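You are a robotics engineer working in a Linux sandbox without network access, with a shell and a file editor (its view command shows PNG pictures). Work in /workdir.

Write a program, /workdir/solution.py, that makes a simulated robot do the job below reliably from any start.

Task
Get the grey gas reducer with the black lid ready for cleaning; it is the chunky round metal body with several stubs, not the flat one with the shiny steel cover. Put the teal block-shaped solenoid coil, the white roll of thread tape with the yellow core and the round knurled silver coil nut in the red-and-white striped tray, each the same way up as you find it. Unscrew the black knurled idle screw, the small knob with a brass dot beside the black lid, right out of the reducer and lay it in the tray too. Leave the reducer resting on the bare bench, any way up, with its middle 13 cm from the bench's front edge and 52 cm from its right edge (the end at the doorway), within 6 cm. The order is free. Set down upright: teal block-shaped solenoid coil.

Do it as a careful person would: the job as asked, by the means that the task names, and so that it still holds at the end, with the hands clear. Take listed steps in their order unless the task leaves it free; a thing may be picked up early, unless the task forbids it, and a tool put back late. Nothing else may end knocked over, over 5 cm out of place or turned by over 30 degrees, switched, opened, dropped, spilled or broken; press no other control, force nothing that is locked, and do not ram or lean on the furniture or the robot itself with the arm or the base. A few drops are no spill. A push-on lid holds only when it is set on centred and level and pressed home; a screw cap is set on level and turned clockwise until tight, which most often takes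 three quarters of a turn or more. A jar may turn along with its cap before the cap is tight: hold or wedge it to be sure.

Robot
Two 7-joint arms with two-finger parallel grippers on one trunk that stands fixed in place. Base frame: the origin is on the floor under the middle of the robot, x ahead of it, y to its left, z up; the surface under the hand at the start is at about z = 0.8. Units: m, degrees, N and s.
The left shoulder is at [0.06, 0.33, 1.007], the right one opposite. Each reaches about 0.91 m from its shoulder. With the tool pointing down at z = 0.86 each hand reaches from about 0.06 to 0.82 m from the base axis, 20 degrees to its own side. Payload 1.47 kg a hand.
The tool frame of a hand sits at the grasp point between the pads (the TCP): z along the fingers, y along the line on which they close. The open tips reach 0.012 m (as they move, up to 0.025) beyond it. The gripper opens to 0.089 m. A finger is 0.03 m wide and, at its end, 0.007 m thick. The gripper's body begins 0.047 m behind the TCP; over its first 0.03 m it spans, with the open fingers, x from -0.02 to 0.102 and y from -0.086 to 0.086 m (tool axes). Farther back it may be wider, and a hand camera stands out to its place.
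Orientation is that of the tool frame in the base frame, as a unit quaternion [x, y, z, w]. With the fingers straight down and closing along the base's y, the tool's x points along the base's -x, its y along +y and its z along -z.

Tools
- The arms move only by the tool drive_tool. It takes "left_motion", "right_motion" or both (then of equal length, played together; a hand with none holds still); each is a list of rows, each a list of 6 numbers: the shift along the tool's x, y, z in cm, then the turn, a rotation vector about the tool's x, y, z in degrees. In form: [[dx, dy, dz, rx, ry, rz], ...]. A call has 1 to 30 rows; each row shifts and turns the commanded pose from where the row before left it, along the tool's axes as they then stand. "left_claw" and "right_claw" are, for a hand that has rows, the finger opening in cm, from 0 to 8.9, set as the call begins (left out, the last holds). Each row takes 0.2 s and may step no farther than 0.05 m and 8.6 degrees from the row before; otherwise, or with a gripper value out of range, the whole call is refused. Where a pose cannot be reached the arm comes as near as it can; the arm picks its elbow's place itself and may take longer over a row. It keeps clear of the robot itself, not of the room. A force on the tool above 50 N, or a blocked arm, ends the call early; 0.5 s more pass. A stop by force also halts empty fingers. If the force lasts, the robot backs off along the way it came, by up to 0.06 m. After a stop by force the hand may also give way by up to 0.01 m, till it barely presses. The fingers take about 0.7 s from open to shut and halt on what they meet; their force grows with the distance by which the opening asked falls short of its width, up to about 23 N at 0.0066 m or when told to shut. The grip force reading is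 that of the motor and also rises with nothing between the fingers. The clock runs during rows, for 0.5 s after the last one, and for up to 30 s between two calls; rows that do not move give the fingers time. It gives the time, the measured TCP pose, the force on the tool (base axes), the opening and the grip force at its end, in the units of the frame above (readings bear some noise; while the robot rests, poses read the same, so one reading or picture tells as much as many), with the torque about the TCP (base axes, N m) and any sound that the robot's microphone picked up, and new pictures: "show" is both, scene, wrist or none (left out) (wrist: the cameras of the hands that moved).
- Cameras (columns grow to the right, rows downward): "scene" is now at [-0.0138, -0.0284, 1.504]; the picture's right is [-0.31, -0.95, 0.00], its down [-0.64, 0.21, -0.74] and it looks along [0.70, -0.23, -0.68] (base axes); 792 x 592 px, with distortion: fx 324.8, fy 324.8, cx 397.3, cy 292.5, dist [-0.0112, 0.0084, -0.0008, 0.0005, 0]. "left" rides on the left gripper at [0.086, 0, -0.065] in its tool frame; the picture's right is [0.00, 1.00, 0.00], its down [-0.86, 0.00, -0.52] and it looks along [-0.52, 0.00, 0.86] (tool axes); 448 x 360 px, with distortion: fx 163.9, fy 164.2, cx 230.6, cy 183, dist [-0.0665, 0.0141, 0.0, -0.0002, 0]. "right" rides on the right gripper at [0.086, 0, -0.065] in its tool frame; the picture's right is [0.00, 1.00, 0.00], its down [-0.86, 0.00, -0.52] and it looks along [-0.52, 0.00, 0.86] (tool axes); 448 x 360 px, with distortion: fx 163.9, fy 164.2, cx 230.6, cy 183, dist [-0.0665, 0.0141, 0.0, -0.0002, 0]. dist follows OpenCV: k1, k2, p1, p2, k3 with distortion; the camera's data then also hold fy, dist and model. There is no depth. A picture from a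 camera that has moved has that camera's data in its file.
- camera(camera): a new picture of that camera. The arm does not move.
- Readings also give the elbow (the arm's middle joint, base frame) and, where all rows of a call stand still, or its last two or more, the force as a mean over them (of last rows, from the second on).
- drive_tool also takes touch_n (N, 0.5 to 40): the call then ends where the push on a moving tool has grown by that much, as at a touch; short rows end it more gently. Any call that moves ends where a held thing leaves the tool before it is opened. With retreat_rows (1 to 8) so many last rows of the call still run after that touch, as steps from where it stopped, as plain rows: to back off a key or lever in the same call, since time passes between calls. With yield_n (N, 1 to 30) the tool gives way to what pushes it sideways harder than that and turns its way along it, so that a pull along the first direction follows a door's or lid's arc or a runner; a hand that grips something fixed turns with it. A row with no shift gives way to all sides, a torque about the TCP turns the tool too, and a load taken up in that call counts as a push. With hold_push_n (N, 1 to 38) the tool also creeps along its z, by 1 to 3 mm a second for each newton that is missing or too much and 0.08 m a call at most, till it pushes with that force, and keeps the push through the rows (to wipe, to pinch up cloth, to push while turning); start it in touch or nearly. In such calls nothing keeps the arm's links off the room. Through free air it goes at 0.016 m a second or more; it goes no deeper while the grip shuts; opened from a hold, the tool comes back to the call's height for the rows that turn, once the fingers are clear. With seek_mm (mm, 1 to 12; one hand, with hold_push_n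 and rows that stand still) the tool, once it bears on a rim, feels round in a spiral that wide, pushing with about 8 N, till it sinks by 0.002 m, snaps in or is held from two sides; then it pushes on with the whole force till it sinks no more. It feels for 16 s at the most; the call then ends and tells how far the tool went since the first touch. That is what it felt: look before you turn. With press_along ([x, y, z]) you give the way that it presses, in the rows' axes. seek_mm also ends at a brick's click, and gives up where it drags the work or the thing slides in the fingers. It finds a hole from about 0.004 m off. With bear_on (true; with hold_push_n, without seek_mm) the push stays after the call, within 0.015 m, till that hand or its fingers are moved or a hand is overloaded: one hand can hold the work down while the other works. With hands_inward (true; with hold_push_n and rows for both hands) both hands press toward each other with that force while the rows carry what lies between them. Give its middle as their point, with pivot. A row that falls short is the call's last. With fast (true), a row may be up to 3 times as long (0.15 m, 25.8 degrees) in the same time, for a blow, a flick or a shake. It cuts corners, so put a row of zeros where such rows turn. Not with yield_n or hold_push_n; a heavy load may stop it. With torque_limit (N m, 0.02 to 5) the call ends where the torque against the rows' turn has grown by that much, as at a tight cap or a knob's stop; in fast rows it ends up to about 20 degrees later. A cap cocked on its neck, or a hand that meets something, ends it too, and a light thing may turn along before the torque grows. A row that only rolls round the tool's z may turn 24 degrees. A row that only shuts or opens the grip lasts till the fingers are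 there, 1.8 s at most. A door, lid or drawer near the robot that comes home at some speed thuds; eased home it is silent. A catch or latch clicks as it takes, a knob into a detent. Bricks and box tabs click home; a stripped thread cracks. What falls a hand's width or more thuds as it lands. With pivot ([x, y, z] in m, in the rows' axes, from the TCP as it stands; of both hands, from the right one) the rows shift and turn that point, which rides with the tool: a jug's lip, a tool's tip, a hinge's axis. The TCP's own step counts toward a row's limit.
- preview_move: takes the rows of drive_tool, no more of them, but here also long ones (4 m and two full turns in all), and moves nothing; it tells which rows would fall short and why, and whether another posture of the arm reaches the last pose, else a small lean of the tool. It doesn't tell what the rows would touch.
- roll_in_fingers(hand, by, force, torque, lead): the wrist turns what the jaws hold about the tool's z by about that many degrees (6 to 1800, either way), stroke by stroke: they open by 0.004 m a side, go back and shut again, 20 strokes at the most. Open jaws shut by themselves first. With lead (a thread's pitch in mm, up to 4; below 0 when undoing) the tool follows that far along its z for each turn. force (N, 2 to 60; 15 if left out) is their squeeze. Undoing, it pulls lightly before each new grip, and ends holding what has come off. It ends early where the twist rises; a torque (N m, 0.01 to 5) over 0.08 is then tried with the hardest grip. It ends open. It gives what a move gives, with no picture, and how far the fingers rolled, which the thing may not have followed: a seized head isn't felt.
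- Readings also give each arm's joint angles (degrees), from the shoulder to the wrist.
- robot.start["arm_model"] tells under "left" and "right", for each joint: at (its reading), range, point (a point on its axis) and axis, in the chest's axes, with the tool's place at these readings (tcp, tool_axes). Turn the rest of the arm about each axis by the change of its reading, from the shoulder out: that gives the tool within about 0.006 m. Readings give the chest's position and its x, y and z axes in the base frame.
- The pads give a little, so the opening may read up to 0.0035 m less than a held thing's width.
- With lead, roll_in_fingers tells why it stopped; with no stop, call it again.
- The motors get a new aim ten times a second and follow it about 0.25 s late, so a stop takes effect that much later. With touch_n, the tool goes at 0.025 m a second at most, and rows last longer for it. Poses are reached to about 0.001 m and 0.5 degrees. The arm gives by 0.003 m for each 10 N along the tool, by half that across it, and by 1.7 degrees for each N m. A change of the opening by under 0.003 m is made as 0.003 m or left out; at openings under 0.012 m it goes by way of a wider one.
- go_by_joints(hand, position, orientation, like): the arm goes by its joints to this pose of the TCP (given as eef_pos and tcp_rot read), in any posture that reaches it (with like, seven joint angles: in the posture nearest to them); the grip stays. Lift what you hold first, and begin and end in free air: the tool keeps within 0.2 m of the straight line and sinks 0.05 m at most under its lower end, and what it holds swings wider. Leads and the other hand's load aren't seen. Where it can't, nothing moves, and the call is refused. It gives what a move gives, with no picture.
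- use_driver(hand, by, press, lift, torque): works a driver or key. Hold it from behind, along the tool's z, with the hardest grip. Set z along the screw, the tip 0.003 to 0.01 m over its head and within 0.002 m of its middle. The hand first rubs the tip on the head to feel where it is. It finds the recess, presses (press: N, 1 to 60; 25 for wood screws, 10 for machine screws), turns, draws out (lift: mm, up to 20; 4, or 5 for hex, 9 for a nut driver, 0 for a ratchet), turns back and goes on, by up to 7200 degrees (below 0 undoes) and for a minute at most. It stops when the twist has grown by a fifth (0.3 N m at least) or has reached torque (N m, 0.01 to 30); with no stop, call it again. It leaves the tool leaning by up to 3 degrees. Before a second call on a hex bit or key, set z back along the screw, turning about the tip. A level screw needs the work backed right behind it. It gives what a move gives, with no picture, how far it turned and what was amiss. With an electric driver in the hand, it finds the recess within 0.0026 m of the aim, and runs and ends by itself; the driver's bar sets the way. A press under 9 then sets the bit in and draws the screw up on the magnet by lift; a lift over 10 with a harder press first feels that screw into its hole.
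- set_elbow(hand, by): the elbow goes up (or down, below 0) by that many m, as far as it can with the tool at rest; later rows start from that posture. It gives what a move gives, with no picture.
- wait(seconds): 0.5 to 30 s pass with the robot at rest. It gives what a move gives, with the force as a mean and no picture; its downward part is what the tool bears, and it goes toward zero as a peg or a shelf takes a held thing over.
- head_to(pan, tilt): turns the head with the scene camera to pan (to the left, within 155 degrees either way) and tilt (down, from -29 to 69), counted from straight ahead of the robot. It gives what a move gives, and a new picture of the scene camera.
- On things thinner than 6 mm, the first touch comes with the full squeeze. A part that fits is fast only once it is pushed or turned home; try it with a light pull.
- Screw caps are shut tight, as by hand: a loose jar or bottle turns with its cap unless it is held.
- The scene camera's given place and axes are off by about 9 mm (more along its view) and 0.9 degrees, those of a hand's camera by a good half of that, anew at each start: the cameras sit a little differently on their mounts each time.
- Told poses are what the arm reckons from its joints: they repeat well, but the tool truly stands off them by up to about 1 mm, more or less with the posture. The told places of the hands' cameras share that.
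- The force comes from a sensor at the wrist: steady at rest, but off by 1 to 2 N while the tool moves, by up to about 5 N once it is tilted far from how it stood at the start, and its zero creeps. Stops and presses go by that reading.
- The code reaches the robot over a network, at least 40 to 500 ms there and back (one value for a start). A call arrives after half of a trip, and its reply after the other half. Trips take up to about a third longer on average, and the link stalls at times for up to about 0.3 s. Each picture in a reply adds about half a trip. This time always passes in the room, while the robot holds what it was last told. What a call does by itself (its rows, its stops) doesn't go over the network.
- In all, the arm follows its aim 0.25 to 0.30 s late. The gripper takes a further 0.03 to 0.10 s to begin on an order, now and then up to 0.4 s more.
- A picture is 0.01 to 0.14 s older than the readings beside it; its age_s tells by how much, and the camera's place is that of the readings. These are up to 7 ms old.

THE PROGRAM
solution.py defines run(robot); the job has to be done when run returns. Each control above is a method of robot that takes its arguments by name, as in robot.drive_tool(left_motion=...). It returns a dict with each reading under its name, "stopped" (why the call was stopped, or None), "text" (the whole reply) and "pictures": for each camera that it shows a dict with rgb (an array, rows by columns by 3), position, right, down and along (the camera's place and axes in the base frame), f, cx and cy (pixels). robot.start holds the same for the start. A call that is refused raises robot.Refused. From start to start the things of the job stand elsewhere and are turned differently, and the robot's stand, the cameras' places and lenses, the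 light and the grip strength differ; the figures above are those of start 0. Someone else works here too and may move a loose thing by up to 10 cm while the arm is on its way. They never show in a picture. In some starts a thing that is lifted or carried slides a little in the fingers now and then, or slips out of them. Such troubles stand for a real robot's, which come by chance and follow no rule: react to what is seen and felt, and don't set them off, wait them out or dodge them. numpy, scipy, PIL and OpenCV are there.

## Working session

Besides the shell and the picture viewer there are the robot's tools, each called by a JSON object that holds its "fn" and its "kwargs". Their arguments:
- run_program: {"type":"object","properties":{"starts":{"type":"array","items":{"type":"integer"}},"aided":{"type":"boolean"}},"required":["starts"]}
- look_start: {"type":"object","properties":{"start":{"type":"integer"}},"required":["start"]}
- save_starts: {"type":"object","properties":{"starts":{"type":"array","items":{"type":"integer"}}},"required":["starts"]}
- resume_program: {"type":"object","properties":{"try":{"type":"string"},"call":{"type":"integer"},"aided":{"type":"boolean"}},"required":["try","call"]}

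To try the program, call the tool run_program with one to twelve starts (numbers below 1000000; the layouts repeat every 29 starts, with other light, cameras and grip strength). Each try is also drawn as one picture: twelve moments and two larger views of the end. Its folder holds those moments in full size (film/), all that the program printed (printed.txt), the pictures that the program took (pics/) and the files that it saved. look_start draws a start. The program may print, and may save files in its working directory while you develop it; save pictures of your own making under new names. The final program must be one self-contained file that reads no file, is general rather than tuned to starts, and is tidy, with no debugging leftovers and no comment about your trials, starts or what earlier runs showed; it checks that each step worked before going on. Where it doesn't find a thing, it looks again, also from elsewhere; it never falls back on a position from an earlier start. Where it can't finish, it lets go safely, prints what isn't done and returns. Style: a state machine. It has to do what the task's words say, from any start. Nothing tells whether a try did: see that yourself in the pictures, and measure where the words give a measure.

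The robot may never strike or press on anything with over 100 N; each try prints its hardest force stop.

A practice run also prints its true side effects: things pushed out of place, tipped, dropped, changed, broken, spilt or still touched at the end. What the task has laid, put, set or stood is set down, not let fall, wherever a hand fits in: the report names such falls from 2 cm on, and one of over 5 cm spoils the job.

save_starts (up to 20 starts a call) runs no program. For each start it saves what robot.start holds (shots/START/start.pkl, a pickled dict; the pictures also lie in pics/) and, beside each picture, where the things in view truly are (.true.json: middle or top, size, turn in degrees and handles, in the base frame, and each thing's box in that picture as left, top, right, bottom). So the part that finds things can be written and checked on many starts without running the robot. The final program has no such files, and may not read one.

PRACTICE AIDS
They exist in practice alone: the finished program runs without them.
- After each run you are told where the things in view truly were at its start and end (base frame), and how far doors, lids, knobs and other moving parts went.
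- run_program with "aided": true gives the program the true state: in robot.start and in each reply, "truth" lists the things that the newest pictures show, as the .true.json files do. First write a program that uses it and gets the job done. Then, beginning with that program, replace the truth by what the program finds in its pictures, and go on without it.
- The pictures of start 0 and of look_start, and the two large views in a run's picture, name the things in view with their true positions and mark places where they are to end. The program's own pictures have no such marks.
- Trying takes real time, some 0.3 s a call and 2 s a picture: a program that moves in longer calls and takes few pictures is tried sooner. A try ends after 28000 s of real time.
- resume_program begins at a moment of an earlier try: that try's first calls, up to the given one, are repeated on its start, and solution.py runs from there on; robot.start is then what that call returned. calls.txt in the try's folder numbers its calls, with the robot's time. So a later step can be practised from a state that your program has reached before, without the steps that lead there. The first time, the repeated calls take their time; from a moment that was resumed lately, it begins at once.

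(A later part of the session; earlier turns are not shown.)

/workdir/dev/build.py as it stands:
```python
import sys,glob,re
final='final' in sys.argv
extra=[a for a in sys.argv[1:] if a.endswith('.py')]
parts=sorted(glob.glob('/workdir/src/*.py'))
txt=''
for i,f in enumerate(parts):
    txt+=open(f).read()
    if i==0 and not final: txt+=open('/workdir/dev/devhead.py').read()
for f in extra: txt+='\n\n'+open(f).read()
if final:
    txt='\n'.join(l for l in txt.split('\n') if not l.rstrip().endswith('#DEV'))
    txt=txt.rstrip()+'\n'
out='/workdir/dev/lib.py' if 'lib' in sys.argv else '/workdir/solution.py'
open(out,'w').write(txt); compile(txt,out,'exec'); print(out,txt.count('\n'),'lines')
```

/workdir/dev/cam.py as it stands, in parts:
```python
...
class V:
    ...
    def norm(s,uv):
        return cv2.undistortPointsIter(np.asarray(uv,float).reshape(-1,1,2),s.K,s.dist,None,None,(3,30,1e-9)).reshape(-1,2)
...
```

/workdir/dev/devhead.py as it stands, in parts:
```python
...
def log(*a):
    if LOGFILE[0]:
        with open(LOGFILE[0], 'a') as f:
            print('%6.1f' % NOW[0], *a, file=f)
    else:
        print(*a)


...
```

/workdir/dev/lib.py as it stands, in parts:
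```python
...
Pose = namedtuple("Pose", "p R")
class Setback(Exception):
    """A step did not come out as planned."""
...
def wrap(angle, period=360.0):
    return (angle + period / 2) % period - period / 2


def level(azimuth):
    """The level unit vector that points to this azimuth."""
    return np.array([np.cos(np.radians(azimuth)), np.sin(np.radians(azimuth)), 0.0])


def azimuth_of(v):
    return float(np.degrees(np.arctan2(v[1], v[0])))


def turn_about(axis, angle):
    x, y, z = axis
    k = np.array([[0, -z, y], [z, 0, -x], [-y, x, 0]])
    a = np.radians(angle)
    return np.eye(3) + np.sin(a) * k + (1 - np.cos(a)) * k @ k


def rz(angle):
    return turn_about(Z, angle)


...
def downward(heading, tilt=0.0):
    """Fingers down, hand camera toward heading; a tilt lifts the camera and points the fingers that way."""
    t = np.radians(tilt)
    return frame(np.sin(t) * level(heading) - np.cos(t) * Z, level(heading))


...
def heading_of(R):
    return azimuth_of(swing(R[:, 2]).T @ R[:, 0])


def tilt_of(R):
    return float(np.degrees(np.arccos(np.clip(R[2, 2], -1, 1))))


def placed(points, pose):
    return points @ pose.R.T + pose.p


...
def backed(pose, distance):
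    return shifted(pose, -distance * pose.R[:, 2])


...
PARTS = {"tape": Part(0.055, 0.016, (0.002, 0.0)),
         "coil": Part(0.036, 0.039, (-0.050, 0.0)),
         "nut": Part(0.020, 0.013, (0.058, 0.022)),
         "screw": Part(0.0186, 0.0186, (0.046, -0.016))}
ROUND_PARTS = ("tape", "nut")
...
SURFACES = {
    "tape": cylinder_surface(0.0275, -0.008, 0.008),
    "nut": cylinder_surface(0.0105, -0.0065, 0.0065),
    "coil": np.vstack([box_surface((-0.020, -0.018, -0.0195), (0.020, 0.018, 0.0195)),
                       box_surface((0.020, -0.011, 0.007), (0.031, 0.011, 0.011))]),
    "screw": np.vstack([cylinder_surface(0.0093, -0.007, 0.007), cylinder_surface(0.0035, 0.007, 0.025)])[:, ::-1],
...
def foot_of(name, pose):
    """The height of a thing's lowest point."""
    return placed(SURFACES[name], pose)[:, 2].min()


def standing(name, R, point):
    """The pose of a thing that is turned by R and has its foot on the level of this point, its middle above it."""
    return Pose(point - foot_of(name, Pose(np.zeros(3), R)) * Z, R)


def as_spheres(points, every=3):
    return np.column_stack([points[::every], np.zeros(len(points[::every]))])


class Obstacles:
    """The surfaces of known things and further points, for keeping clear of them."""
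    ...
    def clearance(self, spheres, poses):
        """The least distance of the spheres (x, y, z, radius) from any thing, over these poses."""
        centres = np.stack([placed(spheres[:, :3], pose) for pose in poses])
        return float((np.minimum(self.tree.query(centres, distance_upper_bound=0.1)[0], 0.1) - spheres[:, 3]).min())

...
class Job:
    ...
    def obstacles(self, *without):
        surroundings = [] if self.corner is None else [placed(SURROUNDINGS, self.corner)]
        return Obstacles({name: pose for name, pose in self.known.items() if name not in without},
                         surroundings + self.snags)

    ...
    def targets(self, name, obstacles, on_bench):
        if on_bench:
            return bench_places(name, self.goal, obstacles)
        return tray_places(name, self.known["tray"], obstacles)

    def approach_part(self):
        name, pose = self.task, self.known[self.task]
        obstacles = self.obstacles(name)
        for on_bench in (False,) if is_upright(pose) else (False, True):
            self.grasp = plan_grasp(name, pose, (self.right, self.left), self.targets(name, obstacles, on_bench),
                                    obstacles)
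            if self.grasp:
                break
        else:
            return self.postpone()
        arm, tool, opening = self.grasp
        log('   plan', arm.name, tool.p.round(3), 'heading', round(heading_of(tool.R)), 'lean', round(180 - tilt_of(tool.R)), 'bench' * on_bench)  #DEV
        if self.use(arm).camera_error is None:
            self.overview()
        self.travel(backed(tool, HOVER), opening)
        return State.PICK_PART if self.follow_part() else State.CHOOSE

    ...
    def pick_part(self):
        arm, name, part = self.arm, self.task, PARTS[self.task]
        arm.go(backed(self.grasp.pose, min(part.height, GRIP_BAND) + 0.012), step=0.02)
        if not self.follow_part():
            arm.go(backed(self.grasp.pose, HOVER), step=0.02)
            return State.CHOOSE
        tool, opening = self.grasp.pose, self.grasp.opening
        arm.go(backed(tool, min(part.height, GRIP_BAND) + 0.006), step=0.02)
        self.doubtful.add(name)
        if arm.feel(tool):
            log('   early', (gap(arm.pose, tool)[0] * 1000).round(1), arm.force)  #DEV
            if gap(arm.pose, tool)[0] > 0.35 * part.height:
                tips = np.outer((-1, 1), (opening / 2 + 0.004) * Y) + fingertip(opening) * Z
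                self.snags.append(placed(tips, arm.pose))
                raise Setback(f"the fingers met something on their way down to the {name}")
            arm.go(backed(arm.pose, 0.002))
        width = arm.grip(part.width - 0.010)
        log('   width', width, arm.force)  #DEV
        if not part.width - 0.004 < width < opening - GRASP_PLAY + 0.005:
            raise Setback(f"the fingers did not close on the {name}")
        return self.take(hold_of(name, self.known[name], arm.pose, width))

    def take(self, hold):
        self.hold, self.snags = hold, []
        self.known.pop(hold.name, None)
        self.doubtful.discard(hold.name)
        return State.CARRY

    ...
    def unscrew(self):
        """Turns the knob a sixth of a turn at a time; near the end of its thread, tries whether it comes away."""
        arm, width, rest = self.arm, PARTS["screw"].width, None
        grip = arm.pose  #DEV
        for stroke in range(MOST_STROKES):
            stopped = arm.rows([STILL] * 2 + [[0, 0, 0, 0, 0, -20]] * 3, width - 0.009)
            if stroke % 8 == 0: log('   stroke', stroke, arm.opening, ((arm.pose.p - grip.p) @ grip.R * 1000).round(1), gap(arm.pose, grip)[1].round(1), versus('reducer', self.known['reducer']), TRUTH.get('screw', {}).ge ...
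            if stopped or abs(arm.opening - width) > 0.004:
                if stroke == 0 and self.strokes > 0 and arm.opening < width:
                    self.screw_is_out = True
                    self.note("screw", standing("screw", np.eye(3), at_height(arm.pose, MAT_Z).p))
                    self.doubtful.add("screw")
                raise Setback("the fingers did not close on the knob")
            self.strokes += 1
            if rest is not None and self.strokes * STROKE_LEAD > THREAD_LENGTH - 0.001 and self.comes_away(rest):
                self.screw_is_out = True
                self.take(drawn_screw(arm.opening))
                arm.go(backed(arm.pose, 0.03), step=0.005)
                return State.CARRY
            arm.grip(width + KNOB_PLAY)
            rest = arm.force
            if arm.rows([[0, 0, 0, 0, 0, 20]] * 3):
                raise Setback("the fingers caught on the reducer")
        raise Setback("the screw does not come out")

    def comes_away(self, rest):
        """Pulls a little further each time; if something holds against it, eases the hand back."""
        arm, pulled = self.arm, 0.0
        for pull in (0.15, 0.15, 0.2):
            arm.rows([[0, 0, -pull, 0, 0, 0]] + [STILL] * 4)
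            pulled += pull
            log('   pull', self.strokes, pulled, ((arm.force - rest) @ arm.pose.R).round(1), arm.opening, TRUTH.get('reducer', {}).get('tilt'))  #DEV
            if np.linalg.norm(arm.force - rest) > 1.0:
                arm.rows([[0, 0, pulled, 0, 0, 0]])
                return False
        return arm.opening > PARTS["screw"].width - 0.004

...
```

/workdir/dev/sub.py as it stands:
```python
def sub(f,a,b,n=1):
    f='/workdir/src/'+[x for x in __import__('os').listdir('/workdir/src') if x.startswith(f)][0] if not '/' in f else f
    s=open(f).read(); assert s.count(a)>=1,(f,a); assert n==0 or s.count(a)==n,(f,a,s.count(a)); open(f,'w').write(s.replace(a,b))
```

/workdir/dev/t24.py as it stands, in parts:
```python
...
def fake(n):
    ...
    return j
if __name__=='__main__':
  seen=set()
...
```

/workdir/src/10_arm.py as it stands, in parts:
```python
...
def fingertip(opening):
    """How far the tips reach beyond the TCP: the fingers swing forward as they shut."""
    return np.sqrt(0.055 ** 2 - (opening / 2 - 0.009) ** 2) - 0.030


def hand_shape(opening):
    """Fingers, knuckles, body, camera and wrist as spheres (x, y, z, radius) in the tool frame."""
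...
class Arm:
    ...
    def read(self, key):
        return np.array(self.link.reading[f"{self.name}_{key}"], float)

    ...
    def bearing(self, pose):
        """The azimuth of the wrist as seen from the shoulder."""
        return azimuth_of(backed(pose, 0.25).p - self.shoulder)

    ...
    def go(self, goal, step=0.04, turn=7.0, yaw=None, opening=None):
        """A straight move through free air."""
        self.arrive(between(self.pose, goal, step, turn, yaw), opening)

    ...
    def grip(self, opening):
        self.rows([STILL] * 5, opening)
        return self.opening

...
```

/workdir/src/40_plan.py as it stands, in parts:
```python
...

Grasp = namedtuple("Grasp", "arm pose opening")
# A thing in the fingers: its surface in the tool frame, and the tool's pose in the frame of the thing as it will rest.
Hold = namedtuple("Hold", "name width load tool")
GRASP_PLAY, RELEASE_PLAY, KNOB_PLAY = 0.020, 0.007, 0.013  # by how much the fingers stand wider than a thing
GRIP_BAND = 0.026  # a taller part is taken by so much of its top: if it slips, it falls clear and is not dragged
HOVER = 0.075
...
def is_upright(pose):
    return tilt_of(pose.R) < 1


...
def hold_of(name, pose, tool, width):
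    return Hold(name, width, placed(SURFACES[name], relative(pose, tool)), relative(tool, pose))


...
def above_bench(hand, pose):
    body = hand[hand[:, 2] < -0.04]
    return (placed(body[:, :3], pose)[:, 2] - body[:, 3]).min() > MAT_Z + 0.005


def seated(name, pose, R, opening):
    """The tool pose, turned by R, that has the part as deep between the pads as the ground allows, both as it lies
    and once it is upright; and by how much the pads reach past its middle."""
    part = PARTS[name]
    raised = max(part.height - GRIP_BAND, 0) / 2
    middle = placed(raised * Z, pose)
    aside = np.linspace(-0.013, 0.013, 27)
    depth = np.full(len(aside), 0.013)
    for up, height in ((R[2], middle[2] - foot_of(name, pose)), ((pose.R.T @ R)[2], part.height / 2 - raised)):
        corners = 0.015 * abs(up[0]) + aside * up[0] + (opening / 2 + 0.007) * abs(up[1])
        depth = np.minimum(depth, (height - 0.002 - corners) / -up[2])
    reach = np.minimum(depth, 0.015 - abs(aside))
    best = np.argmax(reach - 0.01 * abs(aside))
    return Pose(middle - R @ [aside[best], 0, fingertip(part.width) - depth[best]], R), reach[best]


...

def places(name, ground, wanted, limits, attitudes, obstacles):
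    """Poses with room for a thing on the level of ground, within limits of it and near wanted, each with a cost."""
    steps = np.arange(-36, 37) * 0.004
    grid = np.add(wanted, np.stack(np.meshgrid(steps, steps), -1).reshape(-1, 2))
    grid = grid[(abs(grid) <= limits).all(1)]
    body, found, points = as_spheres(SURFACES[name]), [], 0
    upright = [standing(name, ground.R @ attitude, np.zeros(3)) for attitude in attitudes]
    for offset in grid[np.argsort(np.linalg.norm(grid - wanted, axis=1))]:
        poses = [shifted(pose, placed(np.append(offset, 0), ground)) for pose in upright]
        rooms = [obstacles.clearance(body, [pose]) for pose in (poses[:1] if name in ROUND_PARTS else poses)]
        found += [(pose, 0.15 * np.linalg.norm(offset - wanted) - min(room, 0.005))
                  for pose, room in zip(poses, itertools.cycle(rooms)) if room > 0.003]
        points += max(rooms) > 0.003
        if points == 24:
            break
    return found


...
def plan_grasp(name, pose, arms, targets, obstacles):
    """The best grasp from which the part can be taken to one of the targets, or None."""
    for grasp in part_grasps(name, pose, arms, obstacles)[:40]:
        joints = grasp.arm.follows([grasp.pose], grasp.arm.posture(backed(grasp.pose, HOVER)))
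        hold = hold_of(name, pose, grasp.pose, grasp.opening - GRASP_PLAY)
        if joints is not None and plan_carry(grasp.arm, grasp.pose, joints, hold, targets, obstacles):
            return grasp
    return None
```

View /workdir/dev/m.png

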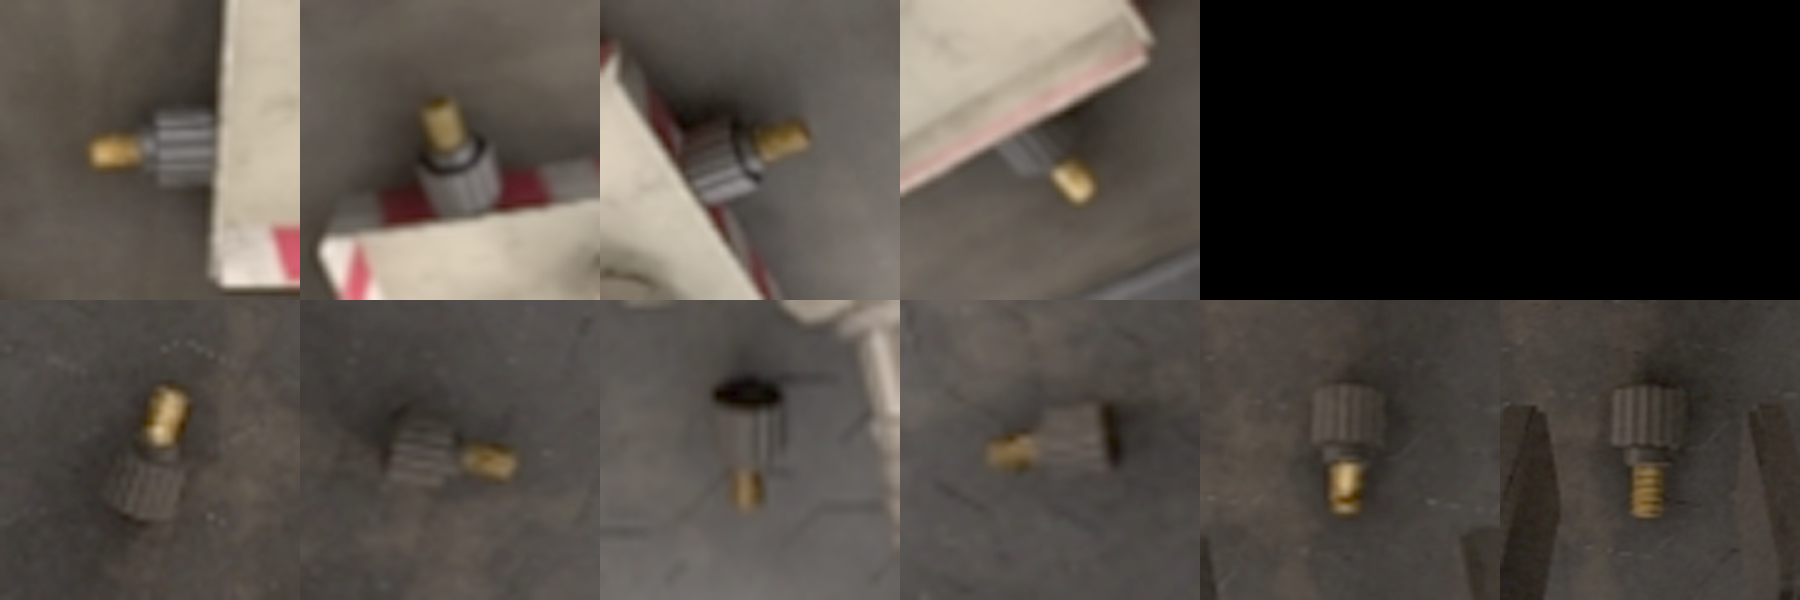

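```bash
cd /workdir; python3 - <<'E'
import sys; sys.path.insert(0,'dev')
from sub import sub
s=open('src/40_plan.py').read()
a=s.index('def seated('); b=s.index('def places(')
s=s[:a]+'''def seated(name, pose, R, play):
    """Grasps (tool pose, width, by how much the pads reach past the middle) turned by R, with the part as deep between
    the pads as the ground allows, both as it lies and once it is upright: the deepest, and one toward either edge."""
    part, across = PARTS[name], SURFACES[name] @ pose.R.T @ R[:, 1]
    width, raised = np.ptp(across), max(part.height - GRIP_BAND, 0) / 2
    middle = placed(raised * Z, pose) + R[:, 1] * (across.min() + across.max()) / 2
    aside = np.linspace(-0.011, 0.011, 23)
    depth = np.full(len(aside), 0.013)
    for up, height in ((R[2], middle[2] - foot_of(name, pose)), ((pose.R.T @ R)[2], part.height / 2 - raised)):
        corners = 0.015 * abs(up[0]) + aside * up[0] + ((width + play) / 2 + 0.007) * abs(up[1])
        depth = np.minimum(depth, (height - 0.002 - corners) / -up[2])
    reach = np.minimum(depth, 0.015 - abs(aside))
    for i in {int(np.argmax(reach - 0.01 * abs(aside))), 0, 3, len(aside) - 4, len(aside) - 1}:
        if reach[i] > 0.002:
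            yield Pose(middle - R @ [aside[i], 0, fingertip(width) - depth[i]], R), width, reach[i] - 0.1 * abs(aside[i])


def part_grasps(name, pose, arms, obstacles):
    """The grasps that have room round a part, the best first."""
    options = []
    for heading, tilt in itertools.product(range(0, 360, 15 if name in ROUND_PARTS else 90),
                                           (0, 15, 30, 45) if is_upright(pose) else range(-20, 75, 10)):
        R = pose.R @ downward(heading, tilt)
        lean, seats = 180 - tilt_of(R), []
        for play in (GRASP_PLAY, TIGHT_PLAY) if lean < 75 else ():
            for tool, width, reach in seated(name, pose, R, play):
                hand = hand_shape(width + play)
                room = obstacles.clearance(hand, [backed(tool, back) for back in (0.0, 0.012, 0.025, 0.05, HOVER)])
                if room > 0.001 and above_bench(hand, tool):
                    cost = 2 * (width - play) - min(room, 0.025) - 2 * min(reach, 0.006)
                    seats.append((cost + 0.0002 * (abs(tilt) + lean), tool, width, play))
        for arm in arms if seats else ():
            cost, tool, width, play = min(seats, key=lambda seat: seat[0])
            twist = abs(wrap(heading_of(R) - arm.bearing(tool)))
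            if twist < 160:
                options.append((cost + 0.00005 * twist + 0.012 * (arm.side > 0), Grasp(arm, tool, width, width + play)))
    return [grasp for _, grasp in sorted(options, key=lambda option: option[0])]


'''+s[b:]
open('src/40_plan.py','w').write(s)
sub('40','"arm pose opening"','"arm pose width opening"')
sub('40','GRASP_PLAY, RELEASE_PLAY, KNOB_PLAY = 0.020, 0.007, 0.013  # by how much the fingers stand wider than a thing','GRASP_PLAY, TIGHT_PLAY, RELEASE_PLAY, KNOB_PLAY = 0.020, 0.008, 0.007, 0.013  # the fingers\' gap beyond a thing\'s width')
sub('40','grasp.opening - GRASP_PLAY','grasp.width')
sub('50','arm, tool, opening = self.grasp','arm, tool, _, opening = self.grasp')
sub('50',"'bench' * on_bench)  #DEV\n        if self.use","'w %.3f open %.3f' % self.grasp[2:], 'bench' * on_bench)  #DEV\n        if self.use")
sub('50','tool, opening = self.grasp.pose, self.grasp.opening','_, tool, width, opening = self.grasp')
sub('50','''        width = arm.grip(part.width - 0.010)
        log('   width', width, arm.force)  #DEV
        if not part.width - 0.004 < width < opening - GRASP_PLAY + 0.005:
            raise Setback(f"the fingers did not close on the {name}")
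        return self.take(hold_of(name, self.known[name], arm.pose, width))''','''        found = arm.grip(width - 0.010)
        log('   width', found, arm.force)  #DEV
        if abs(found - width) > 0.005:
            raise Setback(f"the fingers did not close on the {name}")
        return self.take(hold_of(name, self.known[name], arm.pose, found))''')
sub('50','''        for pull in (0.15, 0.15, 0.2):''','''        for pull in (0.15, 0.15, 0.2, 0.4):''')
sub('50','''            if np.linalg.norm(arm.force - rest) > 1.0:''','''            if (arm.force - rest) @ arm.pose.R[:, 2] > 1.5:''')
sub('50','THREAD_LENGTH - 0.001 and','THREAD_LENGTH - 0.0007 and')
sub('50','arm.go(backed(arm.pose, 0.03), step=0.005)','arm.go(backed(arm.pose, 0.025), step=0.005)')
E
python3 dev/build.py lib; cd dev; cat > t26.py <<'E'
from t24 import *
import sys
from multiprocessing import Pool
lib.log=lambda *a:None
def scenario(k):
    rng=np.random.default_rng(k); j=fake([0,1,2,3,5,6,9][k%7]); name=sys.argv[1]; tray=j.known['tray']
    order=['tape','coil','nut','screw']
    for o in order[:order.index(name)]:
        j.known[o]=standing(o,tray.R@rz(90 if o=='screw' else 180),placed(np.array([*PARTS[o].slot,0.002]),tray))
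    kind=sys.argv[2]
    att={'flat':np.eye(3),'side':[turn_about(X,90),turn_about(X,-90),turn_about(Y,-90),turn_about(Y,69)][k%4]}[kind]
    R=rz(rng.uniform(0,360))@att; pts=SURFACES[name]@R.T
    gap_=rng.uniform(0,0.02); where=sys.argv[3]
    if where=='out': p=tray.p+[0.053+gap_-pts[:,0].min(),rng.uniform(-0.08,0.09),0]
    elif where=='in': p=tray.p+[0.047-gap_/2-pts[:,0].max(),rng.uniform(-0.065,-0.04) if name=='coil' else rng.uniform(-0.05,0.05),0.002]
    else: p=j.known[name if name!='screw' else 'coil' if 0 else 'reducer'].p*[1,1,0]+[0,0,0.805]+(rng.uniform(0.03,0.1) if name!='screw' else 0.13)*level(rng.uniform(0,360))
    pose=standing(name,R,p); ob=j.obstacles(name)
    if Obstacles({a:b for a,b in j.known.items() if a not in(name,'tray')}).clearance(as_spheres(SURFACES[name],1),[pose])<0.002: return None
    t=time.time()
    for on_bench in (False,) if is_upright(pose) else (False,True):
        g=plan_grasp(name,pose,(j.right,j.left),j.targets(name,ob,on_bench),ob)
        if g: return k,'ok',on_bench,g.arm.name,round(g.opening-g.width,3),round(g.width,3),round(180-tilt_of(g.pose.R)),round(time.time()-t,1)
    return k,'FAIL',len(part_grasps(name,pose,(j.right,j.left),ob)),(pose.p-tray.p).round(3),round(azimuth_of(R[:,0])),round(time.time()-t,1)
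if __name__=='__main__':
    with Pool(2) as P: res=[r for r in P.map(scenario,range(40)) if r]
    ok=[r for r in res if r[1]=='ok']
    print(sys.argv[1:],len(ok),'/',len(res),'bench',sum(r[2] for r in ok),'left',sum(r[3]=='left' for r in ok),'tight',sum(r[4]<0.01 for r in ok),'widths',dict(Counter(float(r[5]) for r in ok)),'t',max(r[-1] for r in res))
    for r in [r for r in res if r[1]!='ok'][:4]: print('  ',r)
E
for a in "tape flat out" "coil flat out" "nut flat out" "screw flat out" "coil side out" "coil side in" "coil flat moved" "nut flat moved" "tape flat moved" "screw flat moved"; do OMP_NUM_THREADS=1 python3 t26.py $a; done
```

```text
/workdir/dev/lib.py 1598 lines
['tape', 'flat', 'out'] 40 / 40 bench 0 left 0 tight 0 widths {0.055: 40} t 1.0
['coil', 'flat', 'out'] 40 / 40 bench 0 left 0 tight 0 widths {0.036: 32, 0.051: 8} t 0.4
['nut', 'flat', 'out'] 40 / 40 bench 0 left 0 tight 0 widths {0.021: 40} t 1.0
['screw', 'flat', 'out'] 30 / 40 bench 0 left 0 tight 5 widths {0.019: 20, 0.032: 10} t 0.5
   (3, 'FAIL', 0, array([0.069, 0.056, 0.009]), 31, 0.3)
   (9, 'FAIL', 0, array([0.07 , 0.023, 0.009]), -47, 0.3)
   (10, 'FAIL', 0, array([0.066, 0.061, 0.009]), -16, 0.3)
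   (14, 'FAIL', 5, array([0.072, 0.039, 0.009]), -61, 0.5)
['coil', 'side', 'out'] 29 / 40 bench 0 left 0 tight 1 widths {0.051: 13, 0.036: 16} t 1.8
   (0, 'FAIL', 0, array([ 0.087, -0.073,  0.018]), -131, 1.8)
   (2, 'FAIL', 0, array([0.078, 0.058, 0.02 ]), 94, 1.5)
   (4, 'FAIL', 0, array([0.089, 0.086, 0.018]), -20, 1.5)
   (10, 'FAIL', 0, array([0.081, 0.061, 0.02 ]), -16, 1.6)
['coil', 'side', 'in'] 8 / 25 bench 0 left 0 tight 3 widths {0.036: 6, 0.051: 2} t 1.8
   (0, 'FAIL', 0, array([ 0.016, -0.064,  0.02 ]), -131, 1.8)
   (1, 'FAIL', 0, array([ 0.016, -0.061,  0.02 ]), -176, 1.7)
   (5, 'FAIL', 0, array([ 0.014, -0.052,  0.02 ]), -70, 1.5)
   (6, 'FAIL', 0, array([ 0.02 , -0.056,  0.022]), -166, 1.5)
['coil', 'flat', 'moved'] 34 / 37 bench 0 left 0 tight 0 widths {0.036: 33, 0.051: 1} t 0.5
   (10, 'FAIL', 0, array([0.242, 0.136, 0.024]), -16, 0.3)
   (21, 'FAIL', 0, array([0.257, 0.107, 0.024]), -79, 0.3)
   (28, 'FAIL', 0, array([0.271, 0.082, 0.024]), -53, 0.3)
['nut', 'flat', 'moved'] 40 / 40 bench 0 left 0 tight 0 widths {0.021: 40} t 1.0
['tape', 'flat', 'moved'] 36 / 39 bench 0 left 2 tight 0 widths {0.055: 36} t 2.7
   (2, 'FAIL', 2, array([0.235, 0.194, 0.013]), 94, 2.7)
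   (28, 'FAIL', 0, array([0.247, 0.192, 0.013]), -53, 0.8)
   (35, 'FAIL', 0, array([0.255, 0.144, 0.013]), 122, 0.6)
['screw', 'flat', 'moved'] 21 / 40 bench 0 left 5 tight 0 widths {0.019: 18, 0.032: 3} t 2.7
   (0, 'FAIL', 2, array([0.449, 0.186, 0.014]), -131, 0.2)
   (1, 'FAIL', 5, array([0.403, 0.255, 0.014]), -176, 0.2)
   (2, 'FAIL', 4, array([0.374, 0.033, 0.014]), 94, 0.2)
   (4, 'FAIL', 4, array([0.452, 0.133, 0.014]), -20, 0.2)
```

```bash
cd /workdir && ls && wc -l src/*.py && cat src/00_head.py src/05_things.py
```

```text
dev
old
pics
runs
shots
solution.py
src
start0
  136 src/00_head.py
  101 src/05_things.py
  271 src/10_arm.py
  102 src/20_view.py
  111 src/30_match.py
  139 src/35_looks.py
  168 src/40_plan.py
  467 src/50_job.py
 1495 total
"""Gets the gas reducer ready for cleaning: small parts and idle screw into the tray, reducer to its place."""
import itertools
from collections import Counter, namedtuple
from enum import Enum, auto

import cv2
import numpy as np
from scipy import ndimage
from scipy.optimize import least_squares
from scipy.spatial import cKDTree
from scipy.spatial.transform import Rotation

BENCH_Z = 0.8
MAT_Z = BENCH_Z + 0.005
GOAL_FROM_CORNER = np.array([0.13, 0.52, 0.0])  # from the front edge, from the right edge
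X, Y, Z = np.eye(3)
STILL = [0.0] * 6

Pose = namedtuple("Pose", "p R")


class Setback(Exception):
    """A step did not come out as planned."""


class NoWay(Setback):
    """No move was found that gets a hand to its aim; nothing has moved."""


# ---------------------------------------------------------------- geometry

def unit(v):
    v = np.asarray(v, float)
    return v / np.linalg.norm(v, axis=-1, keepdims=True)


def wrap(angle, period=360.0):
    return (angle + period / 2) % period - period / 2


def level(azimuth):
    """The level unit vector that points to this azimuth."""
    return np.array([np.cos(np.radians(azimuth)), np.sin(np.radians(azimuth)), 0.0])


def azimuth_of(v):
    return float(np.degrees(np.arctan2(v[1], v[0])))


def turn_about(axis, angle):
    x, y, z = axis
    k = np.array([[0, -z, y], [z, 0, -x], [-y, x, 0]])
    a = np.radians(angle)
    return np.eye(3) + np.sin(a) * k + (1 - np.cos(a)) * k @ k


def rz(angle):
    return turn_about(Z, angle)


def rotation_vector(R):
    return Rotation.from_matrix(R).as_rotvec(degrees=True)


def frame(z, x):
    z = unit(z)
    x = unit(x - z * (z @ x))
    return np.column_stack([x, np.cross(z, x), z])


def downward(heading, tilt=0.0):
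    """Fingers down, hand camera toward heading; a tilt lifts the camera and points the fingers that way."""
    t = np.radians(tilt)
    return frame(np.sin(t) * level(heading) - np.cos(t) * Z, level(heading))


def swing(z):
    """The shortest rotation that takes straight down to z."""
    axis = np.cross(-Z, z)
    if np.linalg.norm(axis) < 1e-6:
        return np.eye(3)
    return turn_about(unit(axis), np.degrees(np.arccos(np.clip(-z[2], -1, 1))))


def heading_of(R):
    return azimuth_of(swing(R[:, 2]).T @ R[:, 0])


def tilt_of(R):
    return float(np.degrees(np.arccos(np.clip(R[2, 2], -1, 1))))


def placed(points, pose):
    return points @ pose.R.T + pose.p


def compose(base, pose):
    return Pose(placed(pose.p, base), base.R @ pose.R)


def inverted(pose):
    return Pose(-pose.R.T @ pose.p, pose.R.T)


def relative(pose, base):
    return compose(inverted(base), pose)


def shifted(pose, by):
    return Pose(pose.p + by, pose.R)


def at_height(pose, z):
    return Pose(np.append(pose.p[:2], z), pose.R)


def backed(pose, distance):
    return shifted(pose, -distance * pose.R[:, 2])


def gap(a, b):
    """Distance and angle between two poses."""
    return np.linalg.norm(a.p - b.p), np.linalg.norm(rotation_vector(a.R.T @ b.R))


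def between(a, b, step, turn, yaw=None):
    """Poses on the straight way from a to b; yaw is the change of heading, by default the shortest."""
    start = heading_of(a.R)
    if yaw is None:
        yaw = wrap(heading_of(b.R) - start)
    lean = np.degrees(np.arccos(np.clip(a.R[:, 2] @ b.R[:, 2], -1, 1)))
    count = int(np.ceil(max(np.linalg.norm(b.p - a.p) / step, (abs(yaw) + 1.3 * lean) / turn, 1)))
    return [Pose(a.p + (b.p - a.p) * t,
                 swing(unit(a.R[:, 2] * (1 - t) + b.R[:, 2] * t)) @ downward(start + yaw * t))
            for t in np.arange(1, count + 1) / count]



# ---------------------------------------------------------------- the things

# A thing's frame has its origin in its middle; the screw's lies in its knob and the tray's in its foot. The x axis
# runs along the tray, toward the coil's terminals and toward the screw's tip.
Part = namedtuple("Part", "width height slot")  # slot: its place in the tray, along and across
PARTS = {"tape": Part(0.055, 0.016, (0.002, 0.0)),
         "coil": Part(0.036, 0.039, (-0.050, 0.0)),
         "nut": Part(0.020, 0.013, (0.058, 0.022)),
         "screw": Part(0.0186, 0.0186, (0.046, -0.016))}
ROUND_PARTS = ("tape", "nut")
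KNOB_HALF, SCREW_TIP, THREAD_LENGTH, STROKE_LEAD = 0.007, 0.025, 0.011, 0.001 / 6
TRAY_FLOOR, TRAY_RIM = 0.002, 0.021
TRAY_INSIDE, TRAY_OUTSIDE = np.array([0.085, 0.044]), np.array([0.096, 0.056])  # half lengths

# The reducer has its z along the stubs and the screw, and its lid facing -y. It rests on the rim of its drum and
# two rear pins, which gives it this stance on a level top.
REDUCER_STANCE = Pose(0.052 * Z, turn_about(X, -61))
KNOB_TOP = np.array([0.0718, -0.0342, 0.0645])
DRUM_GRIP, DRUM_WIDTH = np.array([0.004, -0.026, 0.035]), 0.075
# Its cylinders in mm: the axis, the other two coordinates of the axis, the two ends, the radius.
REDUCER_CYLINDERS = [
    ("y", (3.5, -20.5), -48, 2, 69), ("y", (3.5, -20.5), 2, 6, 72), ("y", (3.5, -20.5), -58, -48, 66),
    ("y", (71.8, 18.5), -59, 4, 13.7), ("y", (71.8, 18.5), -63.5, -59, 7),
    ("z", (71.8, -34.2), 18, 64.5, 10), ("z", (3.5, -23), 45, 66, 12.5),
    ("z", (40.5, -23), 30, 53, 14), ("z", (40.5, -23), 53, 93, 7.8),
    ("z", (-33.5, -23), 30, 53, 14), ("z", (-33.5, -23), 53, 93, 7.8),
    ("z", (-70, -26), 0, 55, 13), ("z", (-70, -26), 55, 94, 6),
    ("y", (32.3, 10.5), 6, 30, 8), ("y", (32.3, 10.5), 30, 63.5, 4),
    ("y", (-25, 10), 6, 30, 10), ("y", (-25, 10), 30, 62, 4),
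] + [("y", 73.3 * level(bolt)[:2] + (3.5, -20.5), -55, 6, 5) for bolt in range(0, 360, 60)]


def cylinder_surface(radius, low, high, spacing=0.003):
    """Points on a cylinder round the z axis."""
    rings = [(radius, z) for z in np.linspace(low, high, int((high - low) / spacing) + 2)]
    rings += itertools.product(np.linspace(0, radius, int(radius / spacing) + 2)[:-1], (low, high))
    return np.array([r * level(azimuth) + z * Z for r, z in rings
                     for azimuth in np.linspace(0, 360, int(2 * np.pi * r / spacing) + 1, endpoint=False)])


def box_surface(low, high, spacing=0.003):
    axes = [np.linspace(a, b, int((b - a) / spacing) + 2) for a, b in zip(low, high)]
    grid = np.stack(np.meshgrid(*axes), -1).reshape(-1, 3)
    return grid[(np.isclose(grid, low) | np.isclose(grid, high)).any(1)]


def reducer_surface():
    points = []
    for axis, (a, b), low, high, radius in REDUCER_CYLINDERS:
        shell = cylinder_surface(radius, low, high, 4.0) + [a, b, 0]
        points.append(shell[:, [0, 2, 1]] if axis == "y" else shell)
    return np.vstack(points) / 1000


def tray_surface():
    (a, b), (c, d) = TRAY_INSIDE, TRAY_OUTSIDE
    walls = [box_surface((a, -d, 0.0), (c, d, TRAY_RIM)), box_surface((-c, b, 0.0), (c, d, TRAY_RIM))]
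    return np.vstack(walls + [wall * [-1, -1, 1] for wall in walls])


SURFACES = {
    "tape": cylinder_surface(0.0275, -0.008, 0.008),
    "nut": cylinder_surface(0.0105, -0.0065, 0.0065),
    "coil": np.vstack([box_surface((-0.020, -0.018, -0.0195), (0.020, 0.018, 0.0195)),
                       box_surface((0.020, -0.011, 0.007), (0.031, 0.011, 0.011))]),
    "screw": np.vstack([cylinder_surface(0.0093, -0.007, 0.007), cylinder_surface(0.0035, 0.007, 0.025)])[:, ::-1],
    "tray": tray_surface(),
    "reducer": reducer_surface(),
}
# What the hands keep away from, as seen from the bench's corner: the clutter at its back and the door post.
SURROUNDINGS = np.vstack([box_surface((0.66, 0.0, 0.0), (0.661, 1.0, 0.5), 0.02),
                          box_surface((0.45, -0.1, 0.0), (0.66, 0.0, 0.6), 0.02)])


def foot_of(name, pose):
    """The height of a thing's lowest point."""
    return placed(SURFACES[name], pose)[:, 2].min()


def standing(name, R, point):
    """The pose of a thing that is turned by R and has its foot on the level of this point, its middle above it."""
    return Pose(point - foot_of(name, Pose(np.zeros(3), R)) * Z, R)


def as_spheres(points, every=3):
    return np.column_stack([points[::every], np.zeros(len(points[::every]))])


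class Obstacles:
    """The surfaces of known things and further points, for keeping clear of them."""

    def __init__(self, poses, points=()):
        surfaces = [placed(SURFACES[name], pose) for name, pose in poses.items()]
        self.tree = cKDTree(np.vstack([*surfaces, *points, np.zeros(3)]))

    def clearance(self, spheres, poses):
        """The least distance of the spheres (x, y, z, radius) from any thing, over these poses."""
        centres = np.stack([placed(spheres[:, :3], pose) for pose in poses])
        return float((np.minimum(self.tree.query(centres, distance_upper_bound=0.1)[0], 0.1) - spheres[:, 3]).min())
```

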